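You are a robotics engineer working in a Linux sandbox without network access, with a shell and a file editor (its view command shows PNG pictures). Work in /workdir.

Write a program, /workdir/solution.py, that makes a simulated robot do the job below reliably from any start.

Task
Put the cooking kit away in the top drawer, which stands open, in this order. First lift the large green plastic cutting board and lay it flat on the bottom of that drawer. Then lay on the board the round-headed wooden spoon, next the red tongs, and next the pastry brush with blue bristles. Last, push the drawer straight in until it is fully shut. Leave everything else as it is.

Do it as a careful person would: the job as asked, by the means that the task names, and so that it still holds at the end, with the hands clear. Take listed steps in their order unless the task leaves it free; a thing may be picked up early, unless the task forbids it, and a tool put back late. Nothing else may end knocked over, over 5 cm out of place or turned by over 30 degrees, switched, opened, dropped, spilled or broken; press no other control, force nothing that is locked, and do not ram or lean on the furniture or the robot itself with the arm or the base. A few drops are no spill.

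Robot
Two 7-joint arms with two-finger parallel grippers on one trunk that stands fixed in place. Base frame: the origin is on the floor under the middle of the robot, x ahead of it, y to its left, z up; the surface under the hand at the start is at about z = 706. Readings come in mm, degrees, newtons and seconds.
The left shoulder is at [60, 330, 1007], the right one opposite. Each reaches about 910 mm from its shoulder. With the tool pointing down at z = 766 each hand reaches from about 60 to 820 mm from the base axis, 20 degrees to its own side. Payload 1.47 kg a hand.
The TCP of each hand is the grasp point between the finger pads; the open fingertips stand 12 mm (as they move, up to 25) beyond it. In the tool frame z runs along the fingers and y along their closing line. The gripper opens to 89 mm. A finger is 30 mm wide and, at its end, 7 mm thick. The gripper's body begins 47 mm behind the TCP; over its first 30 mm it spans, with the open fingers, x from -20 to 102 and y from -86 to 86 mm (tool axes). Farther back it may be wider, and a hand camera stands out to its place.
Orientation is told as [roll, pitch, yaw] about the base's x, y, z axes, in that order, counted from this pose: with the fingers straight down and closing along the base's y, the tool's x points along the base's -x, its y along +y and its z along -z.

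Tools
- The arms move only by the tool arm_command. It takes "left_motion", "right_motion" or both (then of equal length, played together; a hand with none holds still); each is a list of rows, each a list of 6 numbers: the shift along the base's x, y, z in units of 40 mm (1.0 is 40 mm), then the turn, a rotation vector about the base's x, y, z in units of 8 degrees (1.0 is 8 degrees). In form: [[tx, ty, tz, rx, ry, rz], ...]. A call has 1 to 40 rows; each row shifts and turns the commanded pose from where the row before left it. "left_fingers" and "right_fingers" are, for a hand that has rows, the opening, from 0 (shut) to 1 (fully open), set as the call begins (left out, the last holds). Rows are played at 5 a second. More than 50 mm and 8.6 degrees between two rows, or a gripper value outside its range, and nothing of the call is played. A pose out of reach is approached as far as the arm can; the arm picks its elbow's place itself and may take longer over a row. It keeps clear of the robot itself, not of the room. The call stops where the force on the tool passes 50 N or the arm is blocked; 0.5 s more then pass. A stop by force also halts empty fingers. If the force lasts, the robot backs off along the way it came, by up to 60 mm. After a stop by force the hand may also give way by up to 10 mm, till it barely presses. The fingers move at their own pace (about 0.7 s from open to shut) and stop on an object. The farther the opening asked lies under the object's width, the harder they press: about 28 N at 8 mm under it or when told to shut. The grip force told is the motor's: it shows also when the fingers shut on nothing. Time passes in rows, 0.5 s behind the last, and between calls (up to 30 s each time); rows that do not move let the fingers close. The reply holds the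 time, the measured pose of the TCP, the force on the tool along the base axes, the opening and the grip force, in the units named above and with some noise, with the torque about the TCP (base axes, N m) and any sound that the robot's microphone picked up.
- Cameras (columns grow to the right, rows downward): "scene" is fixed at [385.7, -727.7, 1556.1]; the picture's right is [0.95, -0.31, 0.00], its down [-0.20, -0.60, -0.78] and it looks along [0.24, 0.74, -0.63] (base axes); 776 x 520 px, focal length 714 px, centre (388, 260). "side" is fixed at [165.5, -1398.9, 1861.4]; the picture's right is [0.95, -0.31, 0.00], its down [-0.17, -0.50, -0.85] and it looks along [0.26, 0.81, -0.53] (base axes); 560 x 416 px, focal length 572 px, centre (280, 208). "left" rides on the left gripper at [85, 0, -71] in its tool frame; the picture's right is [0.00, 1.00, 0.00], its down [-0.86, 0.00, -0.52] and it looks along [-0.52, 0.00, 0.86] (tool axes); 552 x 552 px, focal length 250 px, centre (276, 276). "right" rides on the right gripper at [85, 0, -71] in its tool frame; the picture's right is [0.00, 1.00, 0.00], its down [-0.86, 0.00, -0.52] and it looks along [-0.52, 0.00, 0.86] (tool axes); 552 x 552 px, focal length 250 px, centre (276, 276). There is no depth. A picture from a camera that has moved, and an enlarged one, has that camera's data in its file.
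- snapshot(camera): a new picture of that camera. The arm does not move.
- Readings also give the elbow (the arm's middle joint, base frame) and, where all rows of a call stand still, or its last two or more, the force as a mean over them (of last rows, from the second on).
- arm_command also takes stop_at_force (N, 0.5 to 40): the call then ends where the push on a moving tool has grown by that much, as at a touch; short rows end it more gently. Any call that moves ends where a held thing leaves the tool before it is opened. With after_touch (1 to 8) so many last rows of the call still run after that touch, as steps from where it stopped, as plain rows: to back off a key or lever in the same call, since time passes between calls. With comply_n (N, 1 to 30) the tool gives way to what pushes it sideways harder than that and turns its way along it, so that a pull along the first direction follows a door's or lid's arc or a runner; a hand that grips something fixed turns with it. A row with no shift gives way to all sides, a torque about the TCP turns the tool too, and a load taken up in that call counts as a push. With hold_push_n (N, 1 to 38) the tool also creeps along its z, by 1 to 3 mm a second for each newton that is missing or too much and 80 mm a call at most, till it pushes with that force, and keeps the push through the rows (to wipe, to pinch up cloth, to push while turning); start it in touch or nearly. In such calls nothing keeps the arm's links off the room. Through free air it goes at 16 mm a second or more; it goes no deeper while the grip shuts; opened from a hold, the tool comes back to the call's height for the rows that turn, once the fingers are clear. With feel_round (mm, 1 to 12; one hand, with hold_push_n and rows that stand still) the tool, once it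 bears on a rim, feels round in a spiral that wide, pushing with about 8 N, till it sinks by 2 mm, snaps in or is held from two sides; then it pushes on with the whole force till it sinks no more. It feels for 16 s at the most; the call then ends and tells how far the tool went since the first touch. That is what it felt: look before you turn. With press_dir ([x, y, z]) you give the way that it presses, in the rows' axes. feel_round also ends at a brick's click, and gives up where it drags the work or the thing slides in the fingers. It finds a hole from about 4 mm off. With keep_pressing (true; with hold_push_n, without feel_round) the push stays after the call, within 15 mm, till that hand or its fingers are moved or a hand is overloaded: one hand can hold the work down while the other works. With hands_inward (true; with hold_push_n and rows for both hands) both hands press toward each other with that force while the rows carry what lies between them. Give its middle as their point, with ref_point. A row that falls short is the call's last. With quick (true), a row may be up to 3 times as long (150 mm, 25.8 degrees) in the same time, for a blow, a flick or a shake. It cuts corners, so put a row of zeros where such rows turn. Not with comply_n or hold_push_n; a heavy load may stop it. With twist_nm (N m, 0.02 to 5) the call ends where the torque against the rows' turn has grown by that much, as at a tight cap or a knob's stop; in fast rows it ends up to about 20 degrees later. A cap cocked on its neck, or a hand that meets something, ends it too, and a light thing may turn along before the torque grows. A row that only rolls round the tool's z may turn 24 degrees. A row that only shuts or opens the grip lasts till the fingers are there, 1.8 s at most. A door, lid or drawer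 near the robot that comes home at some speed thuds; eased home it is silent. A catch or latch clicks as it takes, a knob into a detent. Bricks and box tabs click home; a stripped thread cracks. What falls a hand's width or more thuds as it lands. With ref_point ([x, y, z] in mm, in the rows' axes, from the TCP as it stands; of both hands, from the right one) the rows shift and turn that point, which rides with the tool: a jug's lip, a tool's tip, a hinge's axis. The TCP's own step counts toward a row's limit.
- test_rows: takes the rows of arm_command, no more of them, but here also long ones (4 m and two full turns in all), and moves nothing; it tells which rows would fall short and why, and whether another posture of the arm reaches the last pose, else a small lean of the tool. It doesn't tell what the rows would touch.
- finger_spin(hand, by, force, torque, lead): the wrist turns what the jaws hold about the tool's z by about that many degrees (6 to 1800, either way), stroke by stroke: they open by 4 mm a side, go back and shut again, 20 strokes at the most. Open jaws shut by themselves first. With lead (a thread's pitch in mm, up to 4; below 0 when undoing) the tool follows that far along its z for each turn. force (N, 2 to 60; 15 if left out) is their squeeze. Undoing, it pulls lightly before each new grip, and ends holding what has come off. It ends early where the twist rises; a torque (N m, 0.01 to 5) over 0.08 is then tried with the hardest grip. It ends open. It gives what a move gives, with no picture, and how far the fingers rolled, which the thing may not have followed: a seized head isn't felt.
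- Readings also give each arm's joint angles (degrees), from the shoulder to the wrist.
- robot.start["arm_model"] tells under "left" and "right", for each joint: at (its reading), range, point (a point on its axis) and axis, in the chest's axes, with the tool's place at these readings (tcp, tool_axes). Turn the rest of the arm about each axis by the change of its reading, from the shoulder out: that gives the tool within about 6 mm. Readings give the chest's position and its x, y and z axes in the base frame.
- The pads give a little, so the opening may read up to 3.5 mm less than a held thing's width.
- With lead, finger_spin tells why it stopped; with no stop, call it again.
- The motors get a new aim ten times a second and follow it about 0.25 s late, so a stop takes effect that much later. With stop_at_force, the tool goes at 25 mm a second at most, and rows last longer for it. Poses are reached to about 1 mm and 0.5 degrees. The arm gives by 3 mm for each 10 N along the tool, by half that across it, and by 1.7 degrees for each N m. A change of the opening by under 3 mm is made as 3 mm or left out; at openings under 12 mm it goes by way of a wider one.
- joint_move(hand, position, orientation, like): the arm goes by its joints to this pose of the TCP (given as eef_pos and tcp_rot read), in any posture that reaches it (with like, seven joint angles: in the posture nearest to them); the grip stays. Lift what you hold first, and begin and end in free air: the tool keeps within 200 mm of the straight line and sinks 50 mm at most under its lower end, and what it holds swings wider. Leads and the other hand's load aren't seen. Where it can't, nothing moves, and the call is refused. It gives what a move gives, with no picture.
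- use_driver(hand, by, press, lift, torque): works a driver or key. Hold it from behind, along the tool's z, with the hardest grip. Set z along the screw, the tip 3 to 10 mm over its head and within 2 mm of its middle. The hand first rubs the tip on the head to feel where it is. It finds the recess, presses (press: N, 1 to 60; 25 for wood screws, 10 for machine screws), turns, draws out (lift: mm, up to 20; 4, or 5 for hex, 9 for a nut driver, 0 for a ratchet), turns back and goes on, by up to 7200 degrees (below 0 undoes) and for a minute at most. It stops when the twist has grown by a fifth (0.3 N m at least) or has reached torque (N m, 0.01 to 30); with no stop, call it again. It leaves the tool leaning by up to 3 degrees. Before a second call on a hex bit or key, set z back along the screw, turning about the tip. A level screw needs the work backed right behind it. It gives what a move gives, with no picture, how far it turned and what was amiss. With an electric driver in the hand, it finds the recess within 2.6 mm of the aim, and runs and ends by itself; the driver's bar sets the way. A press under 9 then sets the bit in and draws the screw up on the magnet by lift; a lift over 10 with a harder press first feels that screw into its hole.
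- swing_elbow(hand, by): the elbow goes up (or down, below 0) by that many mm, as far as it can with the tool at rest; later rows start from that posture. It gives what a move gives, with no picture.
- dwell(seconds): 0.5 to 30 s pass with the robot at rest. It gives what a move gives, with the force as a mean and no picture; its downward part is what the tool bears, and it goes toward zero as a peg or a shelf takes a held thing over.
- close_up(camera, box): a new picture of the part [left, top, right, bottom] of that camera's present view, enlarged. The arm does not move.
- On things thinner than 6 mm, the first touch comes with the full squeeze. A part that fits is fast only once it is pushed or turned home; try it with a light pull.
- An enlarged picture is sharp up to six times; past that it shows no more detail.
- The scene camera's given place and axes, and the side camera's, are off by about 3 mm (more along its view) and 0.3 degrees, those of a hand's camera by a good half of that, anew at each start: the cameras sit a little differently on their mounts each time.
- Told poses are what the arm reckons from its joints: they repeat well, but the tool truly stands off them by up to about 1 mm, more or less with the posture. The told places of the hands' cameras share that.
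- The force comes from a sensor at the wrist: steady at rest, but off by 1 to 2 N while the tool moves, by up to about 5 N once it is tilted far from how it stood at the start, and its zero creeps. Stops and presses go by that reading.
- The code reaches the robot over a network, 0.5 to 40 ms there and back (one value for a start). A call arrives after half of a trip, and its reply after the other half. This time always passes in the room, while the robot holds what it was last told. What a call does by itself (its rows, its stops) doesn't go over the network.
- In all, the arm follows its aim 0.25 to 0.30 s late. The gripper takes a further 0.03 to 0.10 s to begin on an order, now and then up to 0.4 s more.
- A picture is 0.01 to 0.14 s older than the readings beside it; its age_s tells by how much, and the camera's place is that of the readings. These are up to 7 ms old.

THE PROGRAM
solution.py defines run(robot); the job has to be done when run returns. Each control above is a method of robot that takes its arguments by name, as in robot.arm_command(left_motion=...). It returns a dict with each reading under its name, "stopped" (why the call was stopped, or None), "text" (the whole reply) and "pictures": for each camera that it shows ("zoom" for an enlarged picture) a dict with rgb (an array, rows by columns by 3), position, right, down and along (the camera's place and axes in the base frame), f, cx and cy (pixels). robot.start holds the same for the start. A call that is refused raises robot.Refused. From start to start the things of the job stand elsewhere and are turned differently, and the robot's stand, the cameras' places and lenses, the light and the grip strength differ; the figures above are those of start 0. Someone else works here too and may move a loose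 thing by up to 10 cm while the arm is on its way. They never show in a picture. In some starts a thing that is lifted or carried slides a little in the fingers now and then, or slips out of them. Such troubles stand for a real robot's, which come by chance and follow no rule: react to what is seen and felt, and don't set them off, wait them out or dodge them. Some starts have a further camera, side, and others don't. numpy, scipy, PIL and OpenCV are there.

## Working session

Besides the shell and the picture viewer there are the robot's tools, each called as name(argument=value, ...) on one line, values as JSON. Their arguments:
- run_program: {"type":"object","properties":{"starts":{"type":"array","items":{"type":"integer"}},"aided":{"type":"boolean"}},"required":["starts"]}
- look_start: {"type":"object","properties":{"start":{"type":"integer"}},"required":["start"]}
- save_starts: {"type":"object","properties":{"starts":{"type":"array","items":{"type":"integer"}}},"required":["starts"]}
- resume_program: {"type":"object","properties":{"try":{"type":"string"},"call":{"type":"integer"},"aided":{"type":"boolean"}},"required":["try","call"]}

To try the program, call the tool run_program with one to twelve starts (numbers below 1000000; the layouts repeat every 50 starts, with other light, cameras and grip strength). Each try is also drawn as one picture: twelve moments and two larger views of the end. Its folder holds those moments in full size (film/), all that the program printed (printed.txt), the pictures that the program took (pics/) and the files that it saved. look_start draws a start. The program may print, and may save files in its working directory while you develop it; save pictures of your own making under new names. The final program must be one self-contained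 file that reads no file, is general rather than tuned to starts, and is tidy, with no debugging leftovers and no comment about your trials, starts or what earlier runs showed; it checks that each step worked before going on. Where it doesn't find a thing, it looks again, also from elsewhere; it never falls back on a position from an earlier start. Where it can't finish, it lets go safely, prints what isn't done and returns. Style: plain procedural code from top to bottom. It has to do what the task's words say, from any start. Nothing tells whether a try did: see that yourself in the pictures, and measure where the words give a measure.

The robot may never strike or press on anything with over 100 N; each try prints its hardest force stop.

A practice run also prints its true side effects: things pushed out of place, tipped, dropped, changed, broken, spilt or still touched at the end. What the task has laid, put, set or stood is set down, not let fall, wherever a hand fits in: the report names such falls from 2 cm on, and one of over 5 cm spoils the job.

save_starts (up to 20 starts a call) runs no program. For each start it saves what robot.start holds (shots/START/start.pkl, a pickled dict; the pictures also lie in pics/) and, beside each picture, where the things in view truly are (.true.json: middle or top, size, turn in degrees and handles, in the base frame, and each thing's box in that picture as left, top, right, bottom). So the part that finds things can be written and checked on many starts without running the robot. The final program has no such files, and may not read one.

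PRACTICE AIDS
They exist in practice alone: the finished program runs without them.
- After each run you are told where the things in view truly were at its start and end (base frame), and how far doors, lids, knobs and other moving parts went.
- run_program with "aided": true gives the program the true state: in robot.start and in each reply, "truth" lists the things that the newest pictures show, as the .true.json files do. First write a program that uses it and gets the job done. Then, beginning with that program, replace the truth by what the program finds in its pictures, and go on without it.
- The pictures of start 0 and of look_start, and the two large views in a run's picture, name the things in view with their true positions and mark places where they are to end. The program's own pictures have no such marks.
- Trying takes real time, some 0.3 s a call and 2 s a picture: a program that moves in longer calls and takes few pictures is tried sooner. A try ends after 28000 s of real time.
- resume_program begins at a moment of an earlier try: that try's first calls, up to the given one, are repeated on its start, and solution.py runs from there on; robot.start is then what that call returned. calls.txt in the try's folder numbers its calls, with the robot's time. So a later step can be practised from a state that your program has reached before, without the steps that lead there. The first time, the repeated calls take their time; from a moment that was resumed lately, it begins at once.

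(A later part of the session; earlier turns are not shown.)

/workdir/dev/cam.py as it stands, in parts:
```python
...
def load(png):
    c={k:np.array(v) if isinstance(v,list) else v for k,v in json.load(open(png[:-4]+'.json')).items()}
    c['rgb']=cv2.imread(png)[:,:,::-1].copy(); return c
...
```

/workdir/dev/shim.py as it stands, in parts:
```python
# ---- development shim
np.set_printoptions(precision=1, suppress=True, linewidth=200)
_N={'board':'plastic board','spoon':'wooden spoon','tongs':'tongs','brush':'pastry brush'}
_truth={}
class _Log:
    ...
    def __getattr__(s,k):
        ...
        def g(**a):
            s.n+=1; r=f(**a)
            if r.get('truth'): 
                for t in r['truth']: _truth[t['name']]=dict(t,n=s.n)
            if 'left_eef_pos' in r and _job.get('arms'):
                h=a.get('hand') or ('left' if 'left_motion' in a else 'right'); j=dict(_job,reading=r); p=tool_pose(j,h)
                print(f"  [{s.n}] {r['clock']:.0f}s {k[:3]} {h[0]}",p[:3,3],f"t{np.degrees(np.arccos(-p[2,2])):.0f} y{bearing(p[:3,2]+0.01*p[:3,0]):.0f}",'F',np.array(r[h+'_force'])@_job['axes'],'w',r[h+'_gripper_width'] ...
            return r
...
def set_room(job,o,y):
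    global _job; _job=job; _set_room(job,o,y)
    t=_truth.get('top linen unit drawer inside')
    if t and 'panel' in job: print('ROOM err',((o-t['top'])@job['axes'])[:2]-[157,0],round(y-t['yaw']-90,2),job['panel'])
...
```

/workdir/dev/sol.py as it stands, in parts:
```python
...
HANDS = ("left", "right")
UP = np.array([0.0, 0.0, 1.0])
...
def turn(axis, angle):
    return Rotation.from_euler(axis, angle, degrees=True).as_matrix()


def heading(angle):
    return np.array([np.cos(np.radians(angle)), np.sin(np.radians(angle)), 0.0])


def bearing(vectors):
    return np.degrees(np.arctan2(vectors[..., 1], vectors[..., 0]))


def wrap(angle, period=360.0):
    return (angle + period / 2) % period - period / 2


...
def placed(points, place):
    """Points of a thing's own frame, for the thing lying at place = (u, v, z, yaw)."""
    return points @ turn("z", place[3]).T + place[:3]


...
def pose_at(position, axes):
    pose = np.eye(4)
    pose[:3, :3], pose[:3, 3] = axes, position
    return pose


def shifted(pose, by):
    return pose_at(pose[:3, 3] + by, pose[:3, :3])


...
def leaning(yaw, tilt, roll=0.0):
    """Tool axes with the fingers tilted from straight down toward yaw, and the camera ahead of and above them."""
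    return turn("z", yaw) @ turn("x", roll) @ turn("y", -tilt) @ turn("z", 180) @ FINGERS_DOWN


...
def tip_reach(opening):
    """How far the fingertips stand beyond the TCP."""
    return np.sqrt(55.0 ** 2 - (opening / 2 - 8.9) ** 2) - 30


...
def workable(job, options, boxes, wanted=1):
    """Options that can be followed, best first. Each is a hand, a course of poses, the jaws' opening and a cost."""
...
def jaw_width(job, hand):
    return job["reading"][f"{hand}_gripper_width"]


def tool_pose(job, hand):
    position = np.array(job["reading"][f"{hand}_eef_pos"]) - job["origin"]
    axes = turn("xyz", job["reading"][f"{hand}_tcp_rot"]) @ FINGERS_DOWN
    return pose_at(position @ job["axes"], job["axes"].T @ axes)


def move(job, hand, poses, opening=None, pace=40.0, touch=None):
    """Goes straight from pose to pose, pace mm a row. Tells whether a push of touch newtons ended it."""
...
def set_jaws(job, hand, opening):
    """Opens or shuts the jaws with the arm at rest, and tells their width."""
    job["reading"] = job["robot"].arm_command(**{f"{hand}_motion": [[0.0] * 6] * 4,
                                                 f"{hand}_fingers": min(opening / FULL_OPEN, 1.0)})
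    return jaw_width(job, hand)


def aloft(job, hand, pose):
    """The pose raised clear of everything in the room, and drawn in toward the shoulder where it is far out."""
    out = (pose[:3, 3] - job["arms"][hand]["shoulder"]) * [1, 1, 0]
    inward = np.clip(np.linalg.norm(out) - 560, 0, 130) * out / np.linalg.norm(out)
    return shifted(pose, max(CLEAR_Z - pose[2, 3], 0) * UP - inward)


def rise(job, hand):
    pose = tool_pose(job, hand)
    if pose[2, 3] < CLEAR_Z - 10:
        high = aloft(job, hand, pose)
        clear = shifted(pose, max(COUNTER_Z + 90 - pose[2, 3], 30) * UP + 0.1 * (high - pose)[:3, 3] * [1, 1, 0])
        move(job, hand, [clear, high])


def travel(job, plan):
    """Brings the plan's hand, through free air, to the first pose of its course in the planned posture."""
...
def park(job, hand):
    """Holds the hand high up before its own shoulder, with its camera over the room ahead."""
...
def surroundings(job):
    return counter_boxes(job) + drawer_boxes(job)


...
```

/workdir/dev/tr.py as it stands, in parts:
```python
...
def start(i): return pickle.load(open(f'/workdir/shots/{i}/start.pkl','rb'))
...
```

```bash
cd /workdir && ls runs/013_start5 runs/013_start5/film | head -40; sed -n 40,48p runs/013_start5/calls.txt | cut -c1-200; cat dev/x1.py; cat dev/mont.py dev/cam.py
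```

```text
runs/013_start5:
calls.txt
film
film.png
pics
printed.txt
solution.py

runs/013_start5/film:
00_0s.png
01_10s.png
02_26s.png
03_49s.png
04_65s.png
05_73s.png
06_93s.png
07_104s.png
08_119s.png
09_136s.png
10_153s.png
11_172s.png
40 82.2 s arm_command
41 82.2 s snapshot
42 82.3 s snapshot
43 88.1 s arm_command
44 90.0 s arm_command
45 91.7 s arm_command
46 93.4 s arm_command
47 95.7 s arm_command
48 95.7 s snapshot
def _run(robot):
    job = {"robot": robot, "reading": robot.start, "places": {}}
    set_room(job, np.zeros(3), 0.0)
    park(job,'left')
    arm=job['arms']['right']
    for pose in (pose_at([650,-200,1070],leaning(10,35)),pose_at([620,-100,1070],leaning(0,60)@turn('z',-90)),pose_at([600,-330,1070],leaning(0,70)@turn('z',90))):
        Q=postures(arm,pose[None])[0]
        for q in Q:
            if gap_between(arm_at(arm,q[None])[2][0],pose)[0]>1 or (q<arm['range'][:,0]).any() or (q>arm['range'][:,1]).any(): continue
            try: travel(job,dict(hand='right',course=[pose],posture=q))
            except robot.Refused as e: print(e)
        print()
    for k in range(2):
        q0=joint_angles(job,'right')
        move(job,'right',[shifted(pose,[40,0,-50]),pose]*4)
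import sys,cv2,numpy as np
def mont(files,out,cols,w=None,labels=None):
    ims=[]
    for i,f in enumerate(files):
        im=cv2.imread(f) if isinstance(f,str) else f.copy()
        if im is None: im=np.zeros((100,100,3),np.uint8)
        if w: im=cv2.resize(im,(w,int(im.shape[0]*w/im.shape[1])),interpolation=cv2.INTER_AREA if w<im.shape[1] else cv2.INTER_CUBIC)
        cv2.putText(im,labels[i] if labels else (f[-28:] if isinstance(f,str) else str(i)),(4,16),0,0.5,(0,255,255),1)
        ims.append(im)
    H=max(i.shape[0] for i in ims);W=max(i.shape[1] for i in ims)
    rows=(len(ims)+cols-1)//cols
    o=np.zeros((H*rows,W*cols,3),np.uint8)
    for k,i in enumerate(ims): o[k//cols*H:k//cols*H+i.shape[0],k%cols*W:k%cols*W+i.shape[1]]=i
    cv2.imwrite(out,o)
if __name__=='__main__':
    mont(sys.argv[4:],sys.argv[1],int(sys.argv[2]),int(sys.argv[3]))
import numpy as np, json, cv2
def load(png):
    c={k:np.array(v) if isinstance(v,list) else v for k,v in json.load(open(png[:-4]+'.json')).items()}
    c['rgb']=cv2.imread(png)[:,:,::-1].copy(); return c
def proj(c,P):
    d=np.asarray(P,float)-c['position']; z=d@c['along']
    return np.stack([c['cx']+c['f']*(d@c['right'])/z,c['cy']+c['f']*(d@c['down'])/z],-1)
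def ray(c,uv):
    uv=np.asarray(uv,float)
    return c['along']+((uv[...,0:1]-c['cx'])*c['right']+(uv[...,1:2]-c['cy'])*c['down'])/c['f']
def onz(c,uv,z):
    r=ray(c,uv); return c['position']+r*((z-c['position'][2])/r[...,2:3])
def tri(obs):
    A=np.zeros((3,3));b=np.zeros(3)
    for c,uv in obs:
        r=ray(c,uv);r/=np.linalg.norm(r);M=np.eye(3)-np.outer(r,r);A+=M;b+=M@c['position']
    return np.linalg.solve(A,b)
def rect(c,z,x0,x1,y0,y1,res=1.):
    X,Y=np.meshgrid(np.arange(x0,x1,res),np.arange(y0,y1,res),indexing='ij')
    uv=proj(c,np.stack([X,Y,np.full_like(X,z)],-1)).astype(np.float32)-0.5
    return cv2.remap(c['rgb'],uv[...,0],uv[...,1],cv2.INTER_LINEAR)
def crop(png,box,k,out=None):
    im=cv2.imread(png)[box[1]:box[3],box[0]:box[2]]
    im=cv2.resize(im,None,fx=k,fy=k,interpolation=cv2.INTER_CUBIC)
    for x in range((box[0]+19)//20*20,box[2],20): cv2.putText(im,str(x),(int((x-box[0])*k),10),0,0.35,(0,0,255),1); cv2.line(im,(int((x-box[0])*k),0),(int((x-box[0])*k),16),(0,0,255))
    for y in range((box[1]+19)//20*20,box[3],20): cv2.putText(im,str(y),(0,int((y-box[1])*k)),0,0.35,(0,0,255),1); cv2.line(im,(0,int((y-box[1])*k)),(26,int((y-box[1])*k)),(0,0,255))
    if out: cv2.imwrite(out,im)
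    return im
```

```bash
cd /workdir && python3 - <<'E'
s=open('dev/shim.py').read()
s=s.replace("np.set_printoptions(","""import builtins
_logf=open('log.txt','w',buffering=1)
def print(*a,**k):
    builtins.print(*a,file=_logf)
    if a and str(a[0]).startswith(('Setback','Not done','!')): builtins.print(*[str(x)[:110] for x in a])
np.set_printoptions(""",1)
s=s.replace("""'w',r[h+'_gripper_width'],'q'""","""'w',r[h+'_gripper_width'],r[h+'_gripper_force'],'q'""")
s+='''
def resumed(robot,i,origin,yaw=0.0):
    import pickle
    st=pickle.load(open(f'/workdir/shots/{i}/start.pkl','rb'))
    for k in st:
        if k not in robot.start or k=='pictures': robot.start[k]=st[k]
    job={"robot": robot, "reading": robot.start, "places": {}, "fixed cameras": ['scene','side']}
    set_room(job,np.array([*origin,0.0]),yaw); job['panel']=-439.0
    return job
def tru(job,name,cam='scene',hand=None):
    r=job['robot'].snapshot(camera=cam); t=_truth[_N[name]]
    c=(t['centre']-job['origin'])@job['axes']
    e=''
    if hand: p=tool_pose(job,hand); e=f"in tool {(c-p[:3,3])@p[:3,:3]}"
    print('   TRUE',name,c,'yaw',round(t['yaw']-bearing(job['axes'][:,0]),1),'tilt',t['tilt'],t['foot_top_z'],t.get('n'),e)
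'''
open('dev/shim.py','w').write(s)
E
cat > dev/x2.py <<'E'
def _run(robot):
    job=resumed(robot,5,(670,51)); h='right'
    p=tool_pose(job,h); tru(job,'spoon',hand=h)
    robot.close_up(camera='right',box=[176,276,376,476])
    for k in range(14):
        try: move(job,h,[shifted(p,[0,0,12+6*(k%2)])],pace=6)
        except Setback as e: print(e)
        tru(job,'spoon',hand=h)
        if k in(0,3): robot.close_up(camera='right',box=[176,276,376,476])
        if jaw_width(job,h)<5: break
E
./mk dev/x2.py
```

```text
1115 solution.py
```

resume_program(try="runs/013_start5", call=45, aided=true)

```text
start 5: the program ran to its end; ended at 104 s after 32 calls; force stops 0; side effects: wooden spoon is still touched; picture: runs/014_start5/film.png
truly, at the start (base frame, mm): plastic board middle [870.0, 160.0, 917.0], turned -90.0 degrees; top linen unit drawer inside top [513.0, 51.0, 706.0], turned -90.0 degrees; wooden spoon middle [847.0, -25.0, 858.0], turned -176.0 degrees; tongs middle [825.0, -126.0, 865.0], turned 0.0 degrees; pastry brush middle [790.0, -200.0, 857.0], turned 0.0 degrees; top linen unit drawer middle [445.0, 51.0, 725.0], slid to 450.0 (shut 0.0, open 495.0)
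truly, at the end (base frame, mm): plastic board middle [540.0, 52.0, 711.0], turned -90.0 degrees; top linen unit drawer inside top [513.0, 51.0, 706.0], turned -90.0 degrees; wooden spoon middle [847.0, -26.0, 875.0], turned -177.0 degrees; tongs middle [825.0, -126.0, 865.0], turned 0.0 degrees; pastry brush middle [790.0, -200.0, 857.0], turned 0.0 degrees; top linen unit drawer middle [446.0, 51.0, 725.0], slid to 449.9 (shut 0.0, open 495.0); pot holder middle [869.0, 160.0, 907.0], turned -91.0 degrees; folded tea towel middle [870.0, 160.0, 893.0], turned -90.0 degrees; folded tea towel middle [870.0, 160.0, 876.0], turned -90.0 degrees; trivet middle [870.0, 160.0, 859.0], turned -90.0 degrees; tall white cup middle [936.0, -265.0, 909.0], turned -90.0 degrees; tall white cup middle [1036.0, -265.0, 909.0], turned -90.0 degrees; glass tumbler middle [796.0, -368.0, 901.0], turned -90.0 degrees; wire draining rack middle [923.0, -420.0, 853.0], turned -90.0 degrees; cream enamel tray middle [967.0, -418.0, 877.0], turned -89.0 degrees; glass tumbler middle [802.0, -454.0, 901.0], turned -90.0 degrees
truly, parts that move: top linen unit drawer slides from 0 (shut) to 495 (open) mm: 450 at the start, 449.9 to 450 on the way, 449.9 at the end
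```

```bash
cd /workdir && ls runs/014_start5 runs/014_start5/pics | head -30; cut -c1-150 runs/014_start5/log.txt | sed 's/q \[[^]]*\]//' | grep -v " sna "
```

```text
runs/014_start5:
calls.txt
film
film.png
log.txt
pics
printed.txt
solution.py

runs/014_start5/pics:
059_scene.json
059_scene.png
060_zoom.json
060_zoom.png
062_scene.json
062_scene.png
063_zoom.json
063_zoom.png
065_scene.json
065_scene.png
067_scene.json
067_scene.png
069_scene.json
069_scene.png
070_zoom.json
070_zoom.png
072_scene.json
072_scene.png
074_scene.json
074_scene.png
   TRUE spoon [177. -77. 858.] yaw -177.0 tilt 3 [849.0, 867.0] 1 in tool [21.3 -0.3 39.4]
  [3] 93s arm r [138.4 -80.2 892.7] t30 y4 F [ 0.4 -0.1 -0.2] w 10.8 27.3    
   TRUE spoon [177. -77. 869.] yaw -177.0 tilt 3 [860.0, 878.0] 4 in tool [21.5 -0.6 40. ]
  [6] 94s arm r [139.3 -80.1 899.3] t30 y4 F [ 0.5  0.5 -0.6] w 10.8 28.2    
   TRUE spoon [178. -77. 876.] yaw -177.0 tilt 3 [867.0, 885.0] 7 in tool [21.8 -0.5 39.7]
  [8] 95s arm r [138.7 -80.4 894. ] t30 y4 F [ 0.1  0.3 -0.4] w 10.8 27.9    
   TRUE spoon [178. -77. 871.] yaw -177.0 tilt 3 [861.0, 880.0] 9 in tool [22.5 -0.8 39.7]
  [10] 96s arm r [138.4 -79.2 898.2] t30 y4 F [ 0.7  0.1 -0.6] w 10.8 27.8    
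   TRUE spoon [177. -76. 875.] yaw -177.0 tilt 3 [866.0, 884.0] 11 in tool [21.9 -0.6 39.5]
  [13] 96s arm r [139.3 -80.1 893.9] t30 y4 F [ 0.3  0.  -0.4] w 10.8 27.9    
   TRUE spoon [178. -77. 871.] yaw -177.0 tilt 3 [862.0, 880.0] 14 in tool [22.  -0.5 39.3]
  [15] 97s arm r [138.5 -79.4 898.9] t30 y4 F [ 0.1  0.3 -0.5] w 10.8 27.7    
   TRUE spoon [177. -76. 876.] yaw -177.0 tilt 3 [867.0, 885.0] 16 in tool [21.9 -0.8 39.2]
  [17] 98s arm r [139.3 -80.3 894. ] t30 y4 F [ 0.   0.1 -0.4] w 10.8 27.8    
   TRUE spoon [178. -77. 871.] yaw -177.0 tilt 3 [861.0, 880.0] 18 in tool [22.  -0.7 39.4]
  [19] 99s arm r [138.5 -79.3 899.1] t30 y4 F [ 0.2 -0.1 -0.9] w 10.8 27.9    
   TRUE spoon [177. -76. 876.] yaw -177.0 tilt 3 [867.0, 885.0] 20 in tool [21.8 -0.7 39.4]
  [21] 99s arm r [139.4 -80.2 892.8] t30 y4 F [ 0.2  0.2 -0.4] w 10.8 28.1    
   TRUE spoon [178. -77. 870.] yaw -177.0 tilt 3 [860.0, 879.0] 22 in tool [22.  -0.6 39.2]
  [23] 100s arm r [138.9 -79.7 899.5] t30 y4 F [ 0.4  0.1 -0.8] w 10.8 28.0    
   TRUE spoon [178. -76. 876.] yaw -177.0 tilt 3 [867.0, 885.0] 24 in tool [22.1 -1.1 40.1]
  [25] 101s arm r [138.9 -79.5 893.1] t30 y4 F [0.  0.  0.1] w 10.8 28.0    
   TRUE spoon [178. -76. 870.] yaw -177.0 tilt 3 [861.0, 879.0] 26 in tool [22.3 -0.9 39.7]
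  [27] 102s arm r [138.9 -79.7 899.4] t30 y4 F [-0.2  0.4 -0.5] w 10.8 27.3    
   TRUE spoon [178. -76. 876.] yaw -177.0 tilt 3 [867.0, 885.0] 28 in tool [22.2 -1.1 40. ]
  [29] 103s arm r [139.2 -79.8 893.7] t30 y4 F [ 0.2  0.3 -0.3] w 10.8 28.2    
   TRUE spoon [178. -76. 870.] yaw -177.0 tilt 3 [861.0, 879.0] 30 in tool [21.8 -1.2 40.1]
  [31] 104s arm r [138.6 -80.  898.4] t30 y4 F [ 0.3 -0.1 -0.8] w 10.8 28.1    
   TRUE spoon [177. -77. 875.] yaw -177.0 tilt 3 [866.0, 884.0] 32 in tool [21.6 -0.4 39.6]
```

```bash
cd /workdir && cat > dev/x2.py <<'E'
def _run(robot):
    job=resumed(robot,5,(670,51)); h='right'
    p=tool_pose(job,h); tru(job,'spoon',hand=h)
    for k in range(16):
        try: move(job,h,[shifted(p,[-max(k-6,0)*10,0,min(12+12*k,90)])],pace=13)
        except Setback as e: print(e)
        tru(job,'spoon',hand=h)
        if jaw_width(job,h)<5: break
    set_jaws(job,h,88); tru(job,'spoon',hand=h)
E
./mk dev/x2.py
```

```text
1114 solution.py
```

resume_program(try="runs/013_start5", call=45, aided=true)

```text
start 5: the program ran to its end; ended at 108 s after 35 calls; force stops 0; side effects: wooden spoon was dropped, not set down; wooden spoon was let fall 8 cm into its place; picture: runs/015_start5/film.png
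truly, at the start (base frame, mm): plastic board middle [870.0, 160.0, 917.0], turned -90.0 degrees; top linen unit drawer inside top [513.0, 51.0, 706.0], turned -90.0 degrees; wooden spoon middle [847.0, -25.0, 858.0], turned -176.0 degrees; tongs middle [825.0, -126.0, 865.0], turned 0.0 degrees; pastry brush middle [790.0, -200.0, 857.0], turned 0.0 degrees; top linen unit drawer middle [445.0, 51.0, 725.0], slid to 450.0 (shut 0.0, open 495.0)
truly, at the end (base frame, mm): plastic board middle [540.0, 52.0, 711.0], turned -90.0 degrees; top linen unit drawer inside top [513.0, 51.0, 706.0], turned -90.0 degrees; wooden spoon middle [757.0, -24.0, 858.0], turned -176.0 degrees; tongs middle [825.0, -126.0, 865.0], turned 0.0 degrees; pastry brush middle [790.0, -200.0, 857.0], turned 0.0 degrees; top linen unit drawer middle [446.0, 51.0, 725.0], slid to 449.9 (shut 0.0, open 495.0); pot holder middle [869.0, 160.0, 907.0], turned -91.0 degrees; folded tea towel middle [870.0, 160.0, 893.0], turned -90.0 degrees; folded tea towel middle [870.0, 160.0, 876.0], turned -90.0 degrees; trivet middle [870.0, 160.0, 859.0], turned -90.0 degrees; tall white cup middle [936.0, -265.0, 909.0], turned -90.0 degrees; glass tumbler middle [796.0, -368.0, 901.0], turned -90.0 degrees; tall white cup middle [1036.0, -265.0, 909.0], turned -90.0 degrees; glass tumbler middle [802.0, -454.0, 901.0], turned -90.0 degrees; second linen unit drawer middle [895.0, 51.0, 578.0], slid to 0.0 (shut 0.0, open 495.0)
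truly, parts that move: top linen unit drawer slides from 0 (shut) to 495 (open) mm: 450 at the start, 449.9 to 450 on the way, 449.9 at the end; second linen unit drawer slides from 0 (shut) to 495 (open) mm: 0 at the start, 0 to 0 on the way, 0 at the end
```

```bash
cd /workdir && cut -c1-150 runs/015_start5/log.txt | sed 's/q \[[^]]*\]//' | grep -v " sna "; python3 dev/mont.py v/a.png 2 500 runs/014_start5/pics/06[03]_zoom.png
```

```text
   TRUE spoon [177. -77. 858.] yaw -177.0 tilt 3 [849.0, 867.0] 1 in tool [21.3 -0.3 39.4]
  [2] 92s arm r [138.5 -80.2 892.2] t30 y4 F [ 0.7  0.3 -0.4] w 10.8 28.3    
   TRUE spoon [177. -77. 869.] yaw -177.0 tilt 3 [860.0, 878.0] 3 in tool [21.8 -0.6 39.4]
  [4] 93s arm r [138.6 -80.2 906.2] t30 y4 F [ 0.4  0.6 -0.6] w 10.8 27.8    
   TRUE spoon [177. -77. 883.] yaw -177.0 tilt 3 [874.0, 892.0] 5 in tool [21.6 -0.7 39.4]
  [6] 94s arm r [138.6 -79.1 916.9] t30 y4 F [ 0.6 -0.1 -0.1] w 10.8 27.4    
   TRUE spoon [177. -76. 893.] yaw -177.0 tilt 3 [884.0, 903.0] 7 in tool [21.3 -0.5 40. ]
  [8] 95s arm r [139.6 -80.3 929.8] t30 y4 F [ 0.1 -0.2 -0.3] w 10.8 28.1    
   TRUE spoon [178. -77. 907.] yaw -177.0 tilt 3 [897.0, 916.0] 9 in tool [21.8 -0.7 39.1]
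  [10] 96s arm r [138.7 -79.6 940.3] t30 y4 F [ 0.6  0.3 -0.5] w 10.8 28.1    
   TRUE spoon [177. -76. 917.] yaw -177.0 tilt 3 [908.0, 926.0] 11 in tool [21.6 -1.1 39.4]
  [12] 97s arm r [138.8 -79.7 954. ] t30 y4 F [ 0.6  0.4 -0.7] w 10.8 28.4    
   TRUE spoon [178. -76. 931.] yaw -177.0 tilt 3 [922.0, 940.0] 13 in tool [22.4 -1.1 39.7]
  [14] 97s arm r [139.1 -79.8 964.7] t30 y4 F [ 0.2  0.4 -0.4] w 10.8 27.8    
   TRUE spoon [178. -76. 942.] yaw -177.0 tilt 3 [932.0, 951.0] 15 in tool [22.4 -1.2 39.2]
  [16] 98s arm r [129.5 -80.2 971.4] t30 y4 F [ 0.3 -0.2 -0.3] w 10.8 27.4    
   TRUE spoon [168. -77. 948.] yaw -177.0 tilt 3 [939.0, 957.0] 17 in tool [21.6 -0.6 39.7]
  [18] 99s arm r [118.5 -80.2 971.6] t30 y4 F [ 0.1  0.  -0.7] w 10.8 27.6    
   TRUE spoon [157. -77. 948.] yaw -177.0 tilt 3 [939.0, 957.0] 19 in tool [21.5 -0.6 39.8]
  [20] 100s arm r [108.7 -79.  970.9] t30 y4 F [ 0.3  0.2 -1. ] w 10.8 28.1    
   TRUE spoon [147. -76. 948.] yaw -177.0 tilt 3 [938.0, 957.0] 21 in tool [21.7 -0.5 39.1]
  [22] 100s arm r [ 99.5 -80.1 971.4] t30 y4 F [ 0.8  0.1 -0.6] w 10.8 27.7    
   TRUE spoon [138. -77. 948.] yaw -177.0 tilt 3 [939.0, 957.0] 23 in tool [21.6 -0.5 39.7]
  [24] 101s arm r [ 88.6 -79.7 971.4] t30 y4 F [ 0.1  0.1 -0.3] w 10.8 28.1    
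   TRUE spoon [127. -77. 948.] yaw -177.0 tilt 3 [939.0, 957.0] 25 in tool [21.5 -0.2 39.6]
  [26] 102s arm r [ 78.2 -80.5 971.1] t30 y4 F [ 0.5  0.5 -0.4] w 10.8 28.1    
   TRUE spoon [117. -77. 948.] yaw -177.0 tilt 3 [939.0, 957.0] 27 in tool [22.  -0.9 39.6]
  [28] 103s arm r [ 69.  -79.4 971.2] t30 y4 F [ 0.1  0.3 -0.3] w 10.8 28.1    
   TRUE spoon [108. -76. 948.] yaw -177.0 tilt 3 [939.0, 957.0] 29 in tool [22.2 -0.8 39.7]
  [30] 104s arm r [ 59.1 -79.1 971.6] t30 y4 F [ 0.6  0.1 -0.3] w 10.8 27.7    
   TRUE spoon [ 98. -76. 948.] yaw -177.0 tilt 3 [939.0, 957.0] 31 in tool [21.9 -0.5 40. ]
  [32] 105s arm r [ 48.5 -79.4 971. ] t30 y4 F [-0.1  0.1  0.1] w 10.8 27.9    
   TRUE spoon [ 87. -76. 948.] yaw -177.0 tilt 3 [938.0, 957.0] 33 in tool [21.8 -0.8 39.3]
  [34] 108s arm r [ 49.  -80.2 972.1] t30 y4 F [0.4 0.  0.3] w 87.9 0.0    
   TRUE spoon [ 87. -75. 858.] yaw -176.0 tilt 0 [850.0, 866.0] 35 in tool [-24.3  -2.4 117.9]
```

View /workdir/v/a.png

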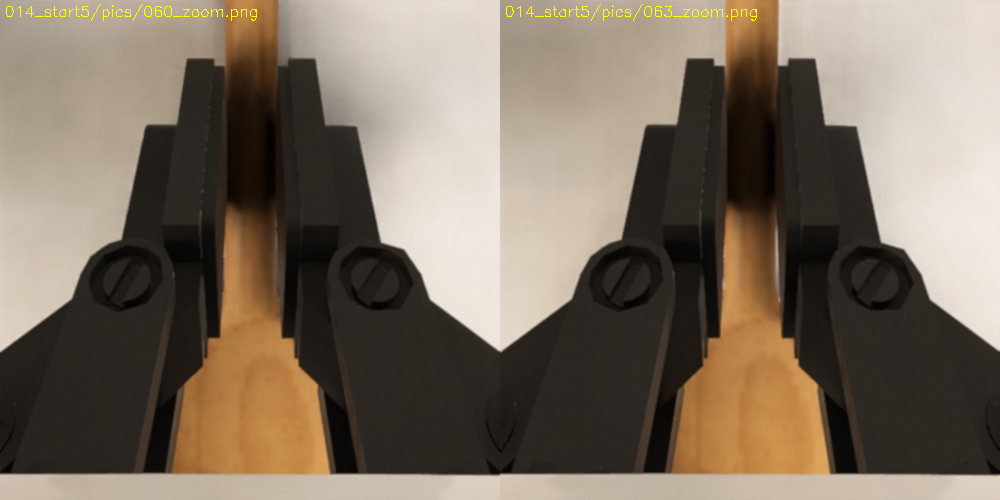

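```bash
cd /workdir && cat > dev/x2.py <<'E'
def true_place(job,name):
    job['robot'].snapshot(camera='scene'); t=_truth[_N[name]]
    c=(t['centre']-job['origin'])@job['axes']; yaw=t['yaw']-bearing(job['axes'][:,0])
    if name=='tongs': c=c-turn('z',yaw)@[10,14,0]
    return np.array([c[0],c[1],850,yaw])
def _run(robot):
    job=resumed(robot,5,(670,51)); h='right'
    set_jaws(job,h,30)
    for tilt,x,deep in ((30,40,0),(30,40,1),(0,30,1),(15,30,1),(30,40,0),(0,30,1),(50,30,1)):
        pl=true_place(job,'spoon'); axes=leaning(pl[3]+180,tilt)
        grip=pose_at(placed(np.array([x,0,1.5]),pl)-axes@[-15 if tilt else 0,0,tip_reach(12)],axes)
        move(job,h,[shifted(tool_pose(job,h),30*UP),shifted(grip,25*UP)],opening=30,pace=15)
        move(job,h,[shifted(grip,-5*UP*deep)],pace=3,touch=3)
        print('!',tilt,x,deep,'dz',round((tool_pose(job,h)-grip)[2,3],1))
        set_jaws(job,h,0); p=tool_pose(job,h); tru(job,'spoon',hand=h)
        try:
            for to,pace in (([0,0,90],12),([-80,0,90],25),([0,-20,90],25),([-80,0,90],25),([0,0,90],25),([0,0,0],12)):
                move(job,h,[shifted(p,to)],pace=pace); tru(job,'spoon',hand=h)
        except Setback as e: print('! drop',e)
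        set_jaws(job,h,30)
E
./mk dev/x2.py
```

```text
1125 solution.py
```

resume_program(try="runs/013_start5", call=45, aided=true)

```text
start 5: the program crashed; ended at 131 s after 39 calls; force stops 0; side effects: none; picture: runs/016_start5/film.png
truly, at the start (base frame, mm): plastic board middle [870.0, 160.0, 917.0], turned -90.0 degrees; top linen unit drawer inside top [513.0, 51.0, 706.0], turned -90.0 degrees; wooden spoon middle [847.0, -25.0, 858.0], turned -176.0 degrees; tongs middle [825.0, -126.0, 865.0], turned 0.0 degrees; pastry brush middle [790.0, -200.0, 857.0], turned 0.0 degrees; top linen unit drawer middle [445.0, 51.0, 725.0], slid to 450.0 (shut 0.0, open 495.0)
truly, at the end (base frame, mm): plastic board middle [540.0, 52.0, 711.0], turned -90.0 degrees; top linen unit drawer inside top [513.0, 51.0, 706.0], turned -90.0 degrees; wooden spoon middle [849.0, -23.0, 858.0], turned -179.0 degrees; tongs middle [825.0, -126.0, 865.0], turned 0.0 degrees; pastry brush middle [790.0, -200.0, 857.0], turned 0.0 degrees; top linen unit drawer middle [446.0, 51.0, 725.0], slid to 449.9 (shut 0.0, open 495.0); pot holder middle [869.0, 160.0, 907.0], turned -91.0 degrees; folded tea towel middle [870.0, 160.0, 893.0], turned -90.0 degrees; folded tea towel middle [870.0, 160.0, 876.0], turned -90.0 degrees; trivet middle [870.0, 160.0, 859.0], turned -90.0 degrees; tall white cup middle [936.0, -265.0, 909.0], turned -90.0 degrees; tall white cup middle [1036.0, -265.0, 909.0], turned -90.0 degrees; glass tumbler middle [796.0, -368.0, 901.0], turned -90.0 degrees; second linen unit drawer middle [895.0, 51.0, 578.0], slid to 0.0 (shut 0.0, open 495.0); wire draining rack middle [923.0, -420.0, 853.0], turned -90.0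 degrees; cream enamel tray middle [967.0, -418.0, 877.0], turned -89.0 degrees
truly, parts that move: top linen unit drawer slides from 0 (shut) to 495 (open) mm: 450 at the start, 449.9 to 450 on the way, 449.9 at the end; second linen unit drawer slides from 0 (shut) to 495 (open) mm: 0 at the start, 0 to 0 on the way, 0 at the end
! 30 40 0 dz -0.3
! 30 40 1 dz -2.5
Traceback (most recent call last):
  File "solution.py", line 1090, in run
    _run(_Log(robot))
    ~~~~^^^^^^^^^^^^^
  File "solution.py", line 1117, in _run
    move(job,h,[shifted(tool_pose(job,h),30*UP),shifted(grip,25*UP)],opening=30,pace=15)
    ~~~~^^^^^^^^^^^^^^^^^^^^^^^^^^^^^^^^^^^^^^^^^^^^^^^^^^^^^^^^^^^^^^^^^^^^^^^^^^^^^^^^
  File "solution.py", line 586, in move
    raise Setback(f"the {hand} hand fell short of its aim")
<run_path>.Setback: the right hand fell short of its aim
```

```bash
cd /workdir && grep "TRUE\|^!" runs/016_start5/log.txt | cut -c1-150 
```

```text
! 30 40 0 dz -0.3
   TRUE spoon [177. -75. 858.] yaw -177.0 tilt 2 [849.0, 866.0] 6 in tool [23.4 -1.  39.5]
   TRUE spoon [177. -75. 946.] yaw -178.0 tilt 2 [937.0, 955.0] 8 in tool [23.4 -0.6 39.5]
   TRUE spoon [ 97. -76. 949.] yaw -178.0 tilt 2 [940.0, 957.0] 10 in tool [23.9 -0.7 39.4]
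   TRUE spoon [178. -94. 949.] yaw -177.0 tilt 2 [939.0, 959.0] 12 in tool [23.7 -1.1 39.3]
   TRUE spoon [ 97. -76. 948.] yaw -178.0 tilt 2 [939.0, 957.0] 14 in tool [24.1 -0.8 39.6]
   TRUE spoon [178. -74. 948.] yaw -177.0 tilt 2 [939.0, 958.0] 16 in tool [23.8 -1.2 40.2]
   TRUE spoon [178. -76. 858.] yaw -178.0 tilt 3 [849.0, 867.0] 18 in tool [23.7 -0.8 39.7]
! 30 40 1 dz -2.5
   TRUE spoon [178. -74. 858.] yaw -178.0 tilt 5 [848.0, 868.0] 24 in tool [23.8 -1.4 37.2]
   TRUE spoon [178. -75. 945.] yaw -178.0 tilt 5 [934.0, 956.0] 26 in tool [23.9 -0.8 37.3]
   TRUE spoon [ 98. -74. 948.] yaw -178.0 tilt 5 [938.0, 958.0] 28 in tool [23.9 -1.5 37.3]
   TRUE spoon [178. -94. 948.] yaw -178.0 tilt 5 [938.0, 958.0] 30 in tool [23.4 -1.2 37.1]
   TRUE spoon [ 98. -77. 948.] yaw -179.0 tilt 5 [938.0, 958.0] 32 in tool [23.4 -0.9 37.5]
   TRUE spoon [177. -72. 948.] yaw -178.0 tilt 5 [937.0, 959.0] 34 in tool [23.5 -1.2 37.1]
   TRUE spoon [179. -75. 858.] yaw -178.0 tilt 5 [848.0, 868.0] 36 in tool [24.2 -0.6 37.5]
```

```bash
cd /workdir && cat > dev/x3.py <<'E'
def _run(robot):
    job=resumed(robot,5,(670,51)); h='right'
    p=tool_pose(job,h)
    try:
        for to,pace in (([0,0,90],12),([-100,0,90],25),([0,0,90],25),([-100,0,90],25),([0,0,90],25),([0,0,0],12)):
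            move(job,h,[shifted(p,to)],pace=pace)
    except Setback as e: print('! drop',e,to); print(job['reading']['text'])
    tru(job,'spoon',hand=h)
    set_jaws(job,h,30)
E
./mk dev/x3.py; grep -n "left the tool" -B6 -A12 runs/013_start2/printed.txt | cut -c1-170 | sed 's/q \[[^]]*\]//' | grep -v "see spoon\|see tongs"
```

```text
1114 solution.py
111-      see brush [  79.2 -268.3  850.   165.6] 0.91 err [ 3.4 -0.8] 0.7 true [  82.3 -270.   857. ] tilt 4 z [850.0, 863.0] @80
112-   plan brush ('right', 5.0, 15, '[-252.9    5.4  716.5  -90. ]', 7)
113-  [81] 167s arm r [  82.7 -268.9  915.5] t15 y-15 F [-0.2 -0.5 -0.5] w 38.7    
114-  [82] 169s arm r [  81.9 -269.3  878.9] t15 y-15 F [-0.9 -0.3 -0.5] w 38.7    
115-  [83] 171s arm r [  81.6 -269.2  879.8] t15 y-15 F [-0.2 -0.4 -0.3] w 20.4    
116-  [84] 173s arm r [  81.9 -268.6  929. ] t15 y-14 F [-0.3 -0.8 -1. ] w 20.4    
117:  [85] 180s arm r [-252.4    7.8  771.6] t15 y89 F [-0.  -0.8 -0.3] w 0.0   stopped in row 34 (right hand): the held thing left the too
118:Setback: stopped in row 34 (right hand): the held thing left the tool; the commanded pose is now the measured one.
119-  [86] 182s arm r [-252.3    6.6 1060.3] t15 y89 F [-0.3 -1.1 -0.7] w 0.0    
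120-      see board [-153.8   12.5  705.5   90.2] 0.72 err [ -8.2 -28.4] 0.2 true [-125.4    4.3  711. ] tilt 0 z [705.0, 716.0] @88
123-      see brush [-254.2    1.7  716.5  -90. ] 0.87 err [-6.2 -1.8] 0.1 true [-252.4   -4.5  722. ] tilt 0 z [716.0, 728.0] @88
124-   plan brush ('right', 5.0, 15, '[-251.8   12.2  716.5  -89.8]', 6)
125-  [89] 188s joi r [-254.    -0.6 1059.5] t15 y89 F [-0.  -0.8 -0.3] w 0.0  like [ 35  -6   4 111  13  66 -56]  
126-  [90] 190s arm r [-254.3    0.2  821.4] t15 y90 F [-0.1 -0.7 -0.5] w 88.8    
127-      see board [-154.4   12.5  705.5   91.5] 0.72 err [ -8.2 -29. ] 1.6 true [-125.4    4.3  711. ] tilt 0 z [705.0, 716.0] @92
130-      see brush [-252.8   -4.3  716.5  -90. ] 0.97 err [-0.2 -0.4] 0.1 true [-252.4   -4.5  722. ] tilt 0 z [716.0, 728.0] @92
```

resume_program(try="runs/013_start5", call=45, aided=true)

```text
start 5: the program ran to its end; ended at 97 s after 4 calls; force stops 0; side effects: wooden spoon was dropped, not set down; picture: runs/017_start5/film.png
truly, at the start (base frame, mm): plastic board middle [870.0, 160.0, 917.0], turned -90.0 degrees; top linen unit drawer inside top [513.0, 51.0, 706.0], turned -90.0 degrees; wooden spoon middle [847.0, -25.0, 858.0], turned -176.0 degrees; tongs middle [825.0, -126.0, 865.0], turned 0.0 degrees; pastry brush middle [790.0, -200.0, 857.0], turned 0.0 degrees; top linen unit drawer middle [445.0, 51.0, 725.0], slid to 450.0 (shut 0.0, open 495.0)
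truly, at the end (base frame, mm): plastic board middle [540.0, 52.0, 711.0], turned -90.0 degrees; top linen unit drawer inside top [513.0, 51.0, 706.0], turned -90.0 degrees; wooden spoon middle [521.0, -26.0, 724.0], turned -174.0 degrees; tongs middle [825.0, -126.0, 865.0], turned 0.0 degrees; pastry brush middle [790.0, -200.0, 857.0], turned 0.0 degrees; top linen unit drawer middle [446.0, 51.0, 725.0], slid to 449.9 (shut 0.0, open 495.0); pot holder middle [869.0, 160.0, 907.0], turned -91.0 degrees; folded tea towel middle [870.0, 160.0, 893.0], turned -90.0 degrees; folded tea towel middle [870.0, 160.0, 876.0], turned -90.0 degrees; trivet middle [870.0, 160.0, 859.0], turned -90.0 degrees; tall white cup middle [936.0, -265.0, 909.0], turned -90.0 degrees; glass tumbler middle [796.0, -368.0, 901.0], turned -90.0 degrees; tall white cup middle [1036.0, -265.0, 909.0], turned -90.0 degrees; glass tumbler middle [802.0, -454.0, 901.0], turned -90.0 degrees; second linen unit drawer middle [895.0, 51.0, 578.0], slid to 0.0 (shut 0.0, open 495.0)
truly, parts that move: top linen unit drawer slides from 0 (shut) to 495 (open) mm: 450 at the start, 449.9 to 450 on the way, 449.9 at the end; second linen unit drawer slides from 0 (shut) to 495 (open) mm: 0 at the start, 0 to 0 on the way, 0 at the end
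! drop stopped in row 4 (right hand): the held thing left the tool; the commanded pose is now the measured one [-100, 0, 90]
```

```bash
cd /workdir && cut -c1-250 runs/017_start5/log.txt | sed 's/q \[[^]]*\]//'
```

```text
  [1] 94s arm r [138.1 -80.2 969.8] t30 y4 F [ 0.7  0.5 -0.5] w 10.8 28.3    
  [2] 96s arm r [ 38.8 -80.1 971.6] t30 y4 F [ 0.4  0.5 -0.1] w 0.0 20.7   stopped in row 4 (right hand): the held thing left the tool; the commanded pose is now the measured one 
! drop stopped in row 4 (right hand): the held thing left the tool; the commanded pose is now the measured one [-100, 0, 90]
clock: 95.5
left_eef_pos: [330.0, 390.2, 1237.0]
left_tcp_rot: [0.1, 34.9, 170.0]
left_force: [0.0, 0.4, -0.4]
left_torque: [-0.06, -0.03, -0.02]
left_gripper_width: 88.8
left_gripper_force: 0.0
left_joint angles: [-9.1, -56.2, -7.9, 126.3, 7.9, 77.9, -24.8]
left_elbow: [-153.0, 302.9, 1213.1]
right_eef_pos: [708.8, -29.1, 971.6]
right_tcp_rot: [0.0, 30.1, -176.4]
right_force: [0.4, 0.5, -0.1]
right_torque: [-0.06, 0.04, -0.01]
right_gripper_width: 0.0
right_gripper_force: 20.7
right_joint angles: [23.0, 30.3, 5.5, 85.5, -23.3, 38.4, 38.4]
right_elbow: [235.0, -250.0, 1234.1]
right joints allow a turn about the tool's z of: [180.0, -230.0]
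chest position: [-0.1, -0.0, 1007.0]
chest axes: [[1.0, 0.0, 0.0], [0.0, 1.0, 0.0], [0.0, 0.0, 1.0]]
stopped in row 4 (right hand): the held thing left the tool; the commanded pose is now the measured one
   TRUE spoon [-17. -79. 844.] yaw -178.0 tilt 46 [731.0, 958.0] 3 in tool [-112.1   -4.6   82.5]
  [4] 97s arm r [ 38.8 -80.1 971.6] t30 y4 F [ 0.1  0.4 -0.1] w 30.0 0.0    
```

```bash
cd /workdir && cat >> dev/shim.py <<'E'
def true_place(job,name):
    job['robot'].snapshot(camera='scene'); t=_truth[_N[name]]
    c=(t['centre']-job['origin'])@job['axes']; yaw=t['yaw']-bearing(job['axes'][:,0])
    if name=='tongs': c=c-turn('z',yaw)@[10,14,0]
    return np.array([c[0],c[1],850 if c[2]>800 else 716.5,yaw])
def true_job(robot):
    job={"robot": robot, "reading": robot.start, "places": {}, "fixed cameras": ['scene']}
    t=_truth['top linen unit drawer inside']; yaw=t['yaw']+90
    set_room(job,np.array([*t['top'][:2],0.])+157*heading(yaw),yaw); job['panel']=-439.0
    job['pile']=np.array([200,109.])
    return job
E
cat > dev/x2.py <<'E'
def _run(robot):
    job=true_job(robot); h='right'
    for hand in HANDS: park(job,hand)
    for name,x in (('spoon',20),('brush',0)):
      first=True
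      for tilt,deep in ((30,0),(30,1),(50,1),(15,0),(15,1),(30,0),(30,1),(50,0)):
        pl=true_place(job,name)
        if pl[2]<800 or pl[0]<0: print('! gone',name); break
        axes=leaning(wrap(pl[3],180),tilt); op=30 if name=='spoon' else 40
        grip=pose_at(placed(np.array([x,0,2.5]),pl)-axes@[-15 if tilt else 0,0,tip_reach(12)],axes)
        try:
            if first:
                P=workable(job,[dict(hand=h,course=[aloft(job,h,grip),shifted(grip,40*UP),grip],opening=op,cost=0)],surroundings(job))
                if not P: continue
                travel(job,P[0]); first=False
            move(job,h,[shifted(tool_pose(job,h),20*UP),shifted(grip,20*UP)],opening=op,pace=25)
            move(job,h,[shifted(grip,-6*UP*deep)],pace=4,touch=3)
            dz=round((tool_pose(job,h)-grip)[2,3],1)
            set_jaws(job,h,0); p=tool_pose(job,h); a=true_place(job,name); t0=job['reading']['clock']
        except Setback as e: print('! x',e); continue
        try:
            move(job,h,[shifted(p,[0,0,60])],pace=12)
            move(job,h,[shifted(p,to) for to in ([-50,0,60],[0,-20,60],[-50,0,90],[0,0,60])*3],pace=25)
            move(job,h,[p],pace=12)
            b=true_place(job,name); print('!',name,tilt,deep,dz,'ok',b-a,round(job['reading']['clock']-t0))
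        except Setback as e: print('!',name,tilt,deep,dz,'DROP',round(job['reading']['clock']-t0,1),str(e)[:14])
        set_jaws(job,h,op)
      try: rise(job,h)
      except Setback: pass
E
./mk dev/x2.py
```

```text
1145 solution.py
```

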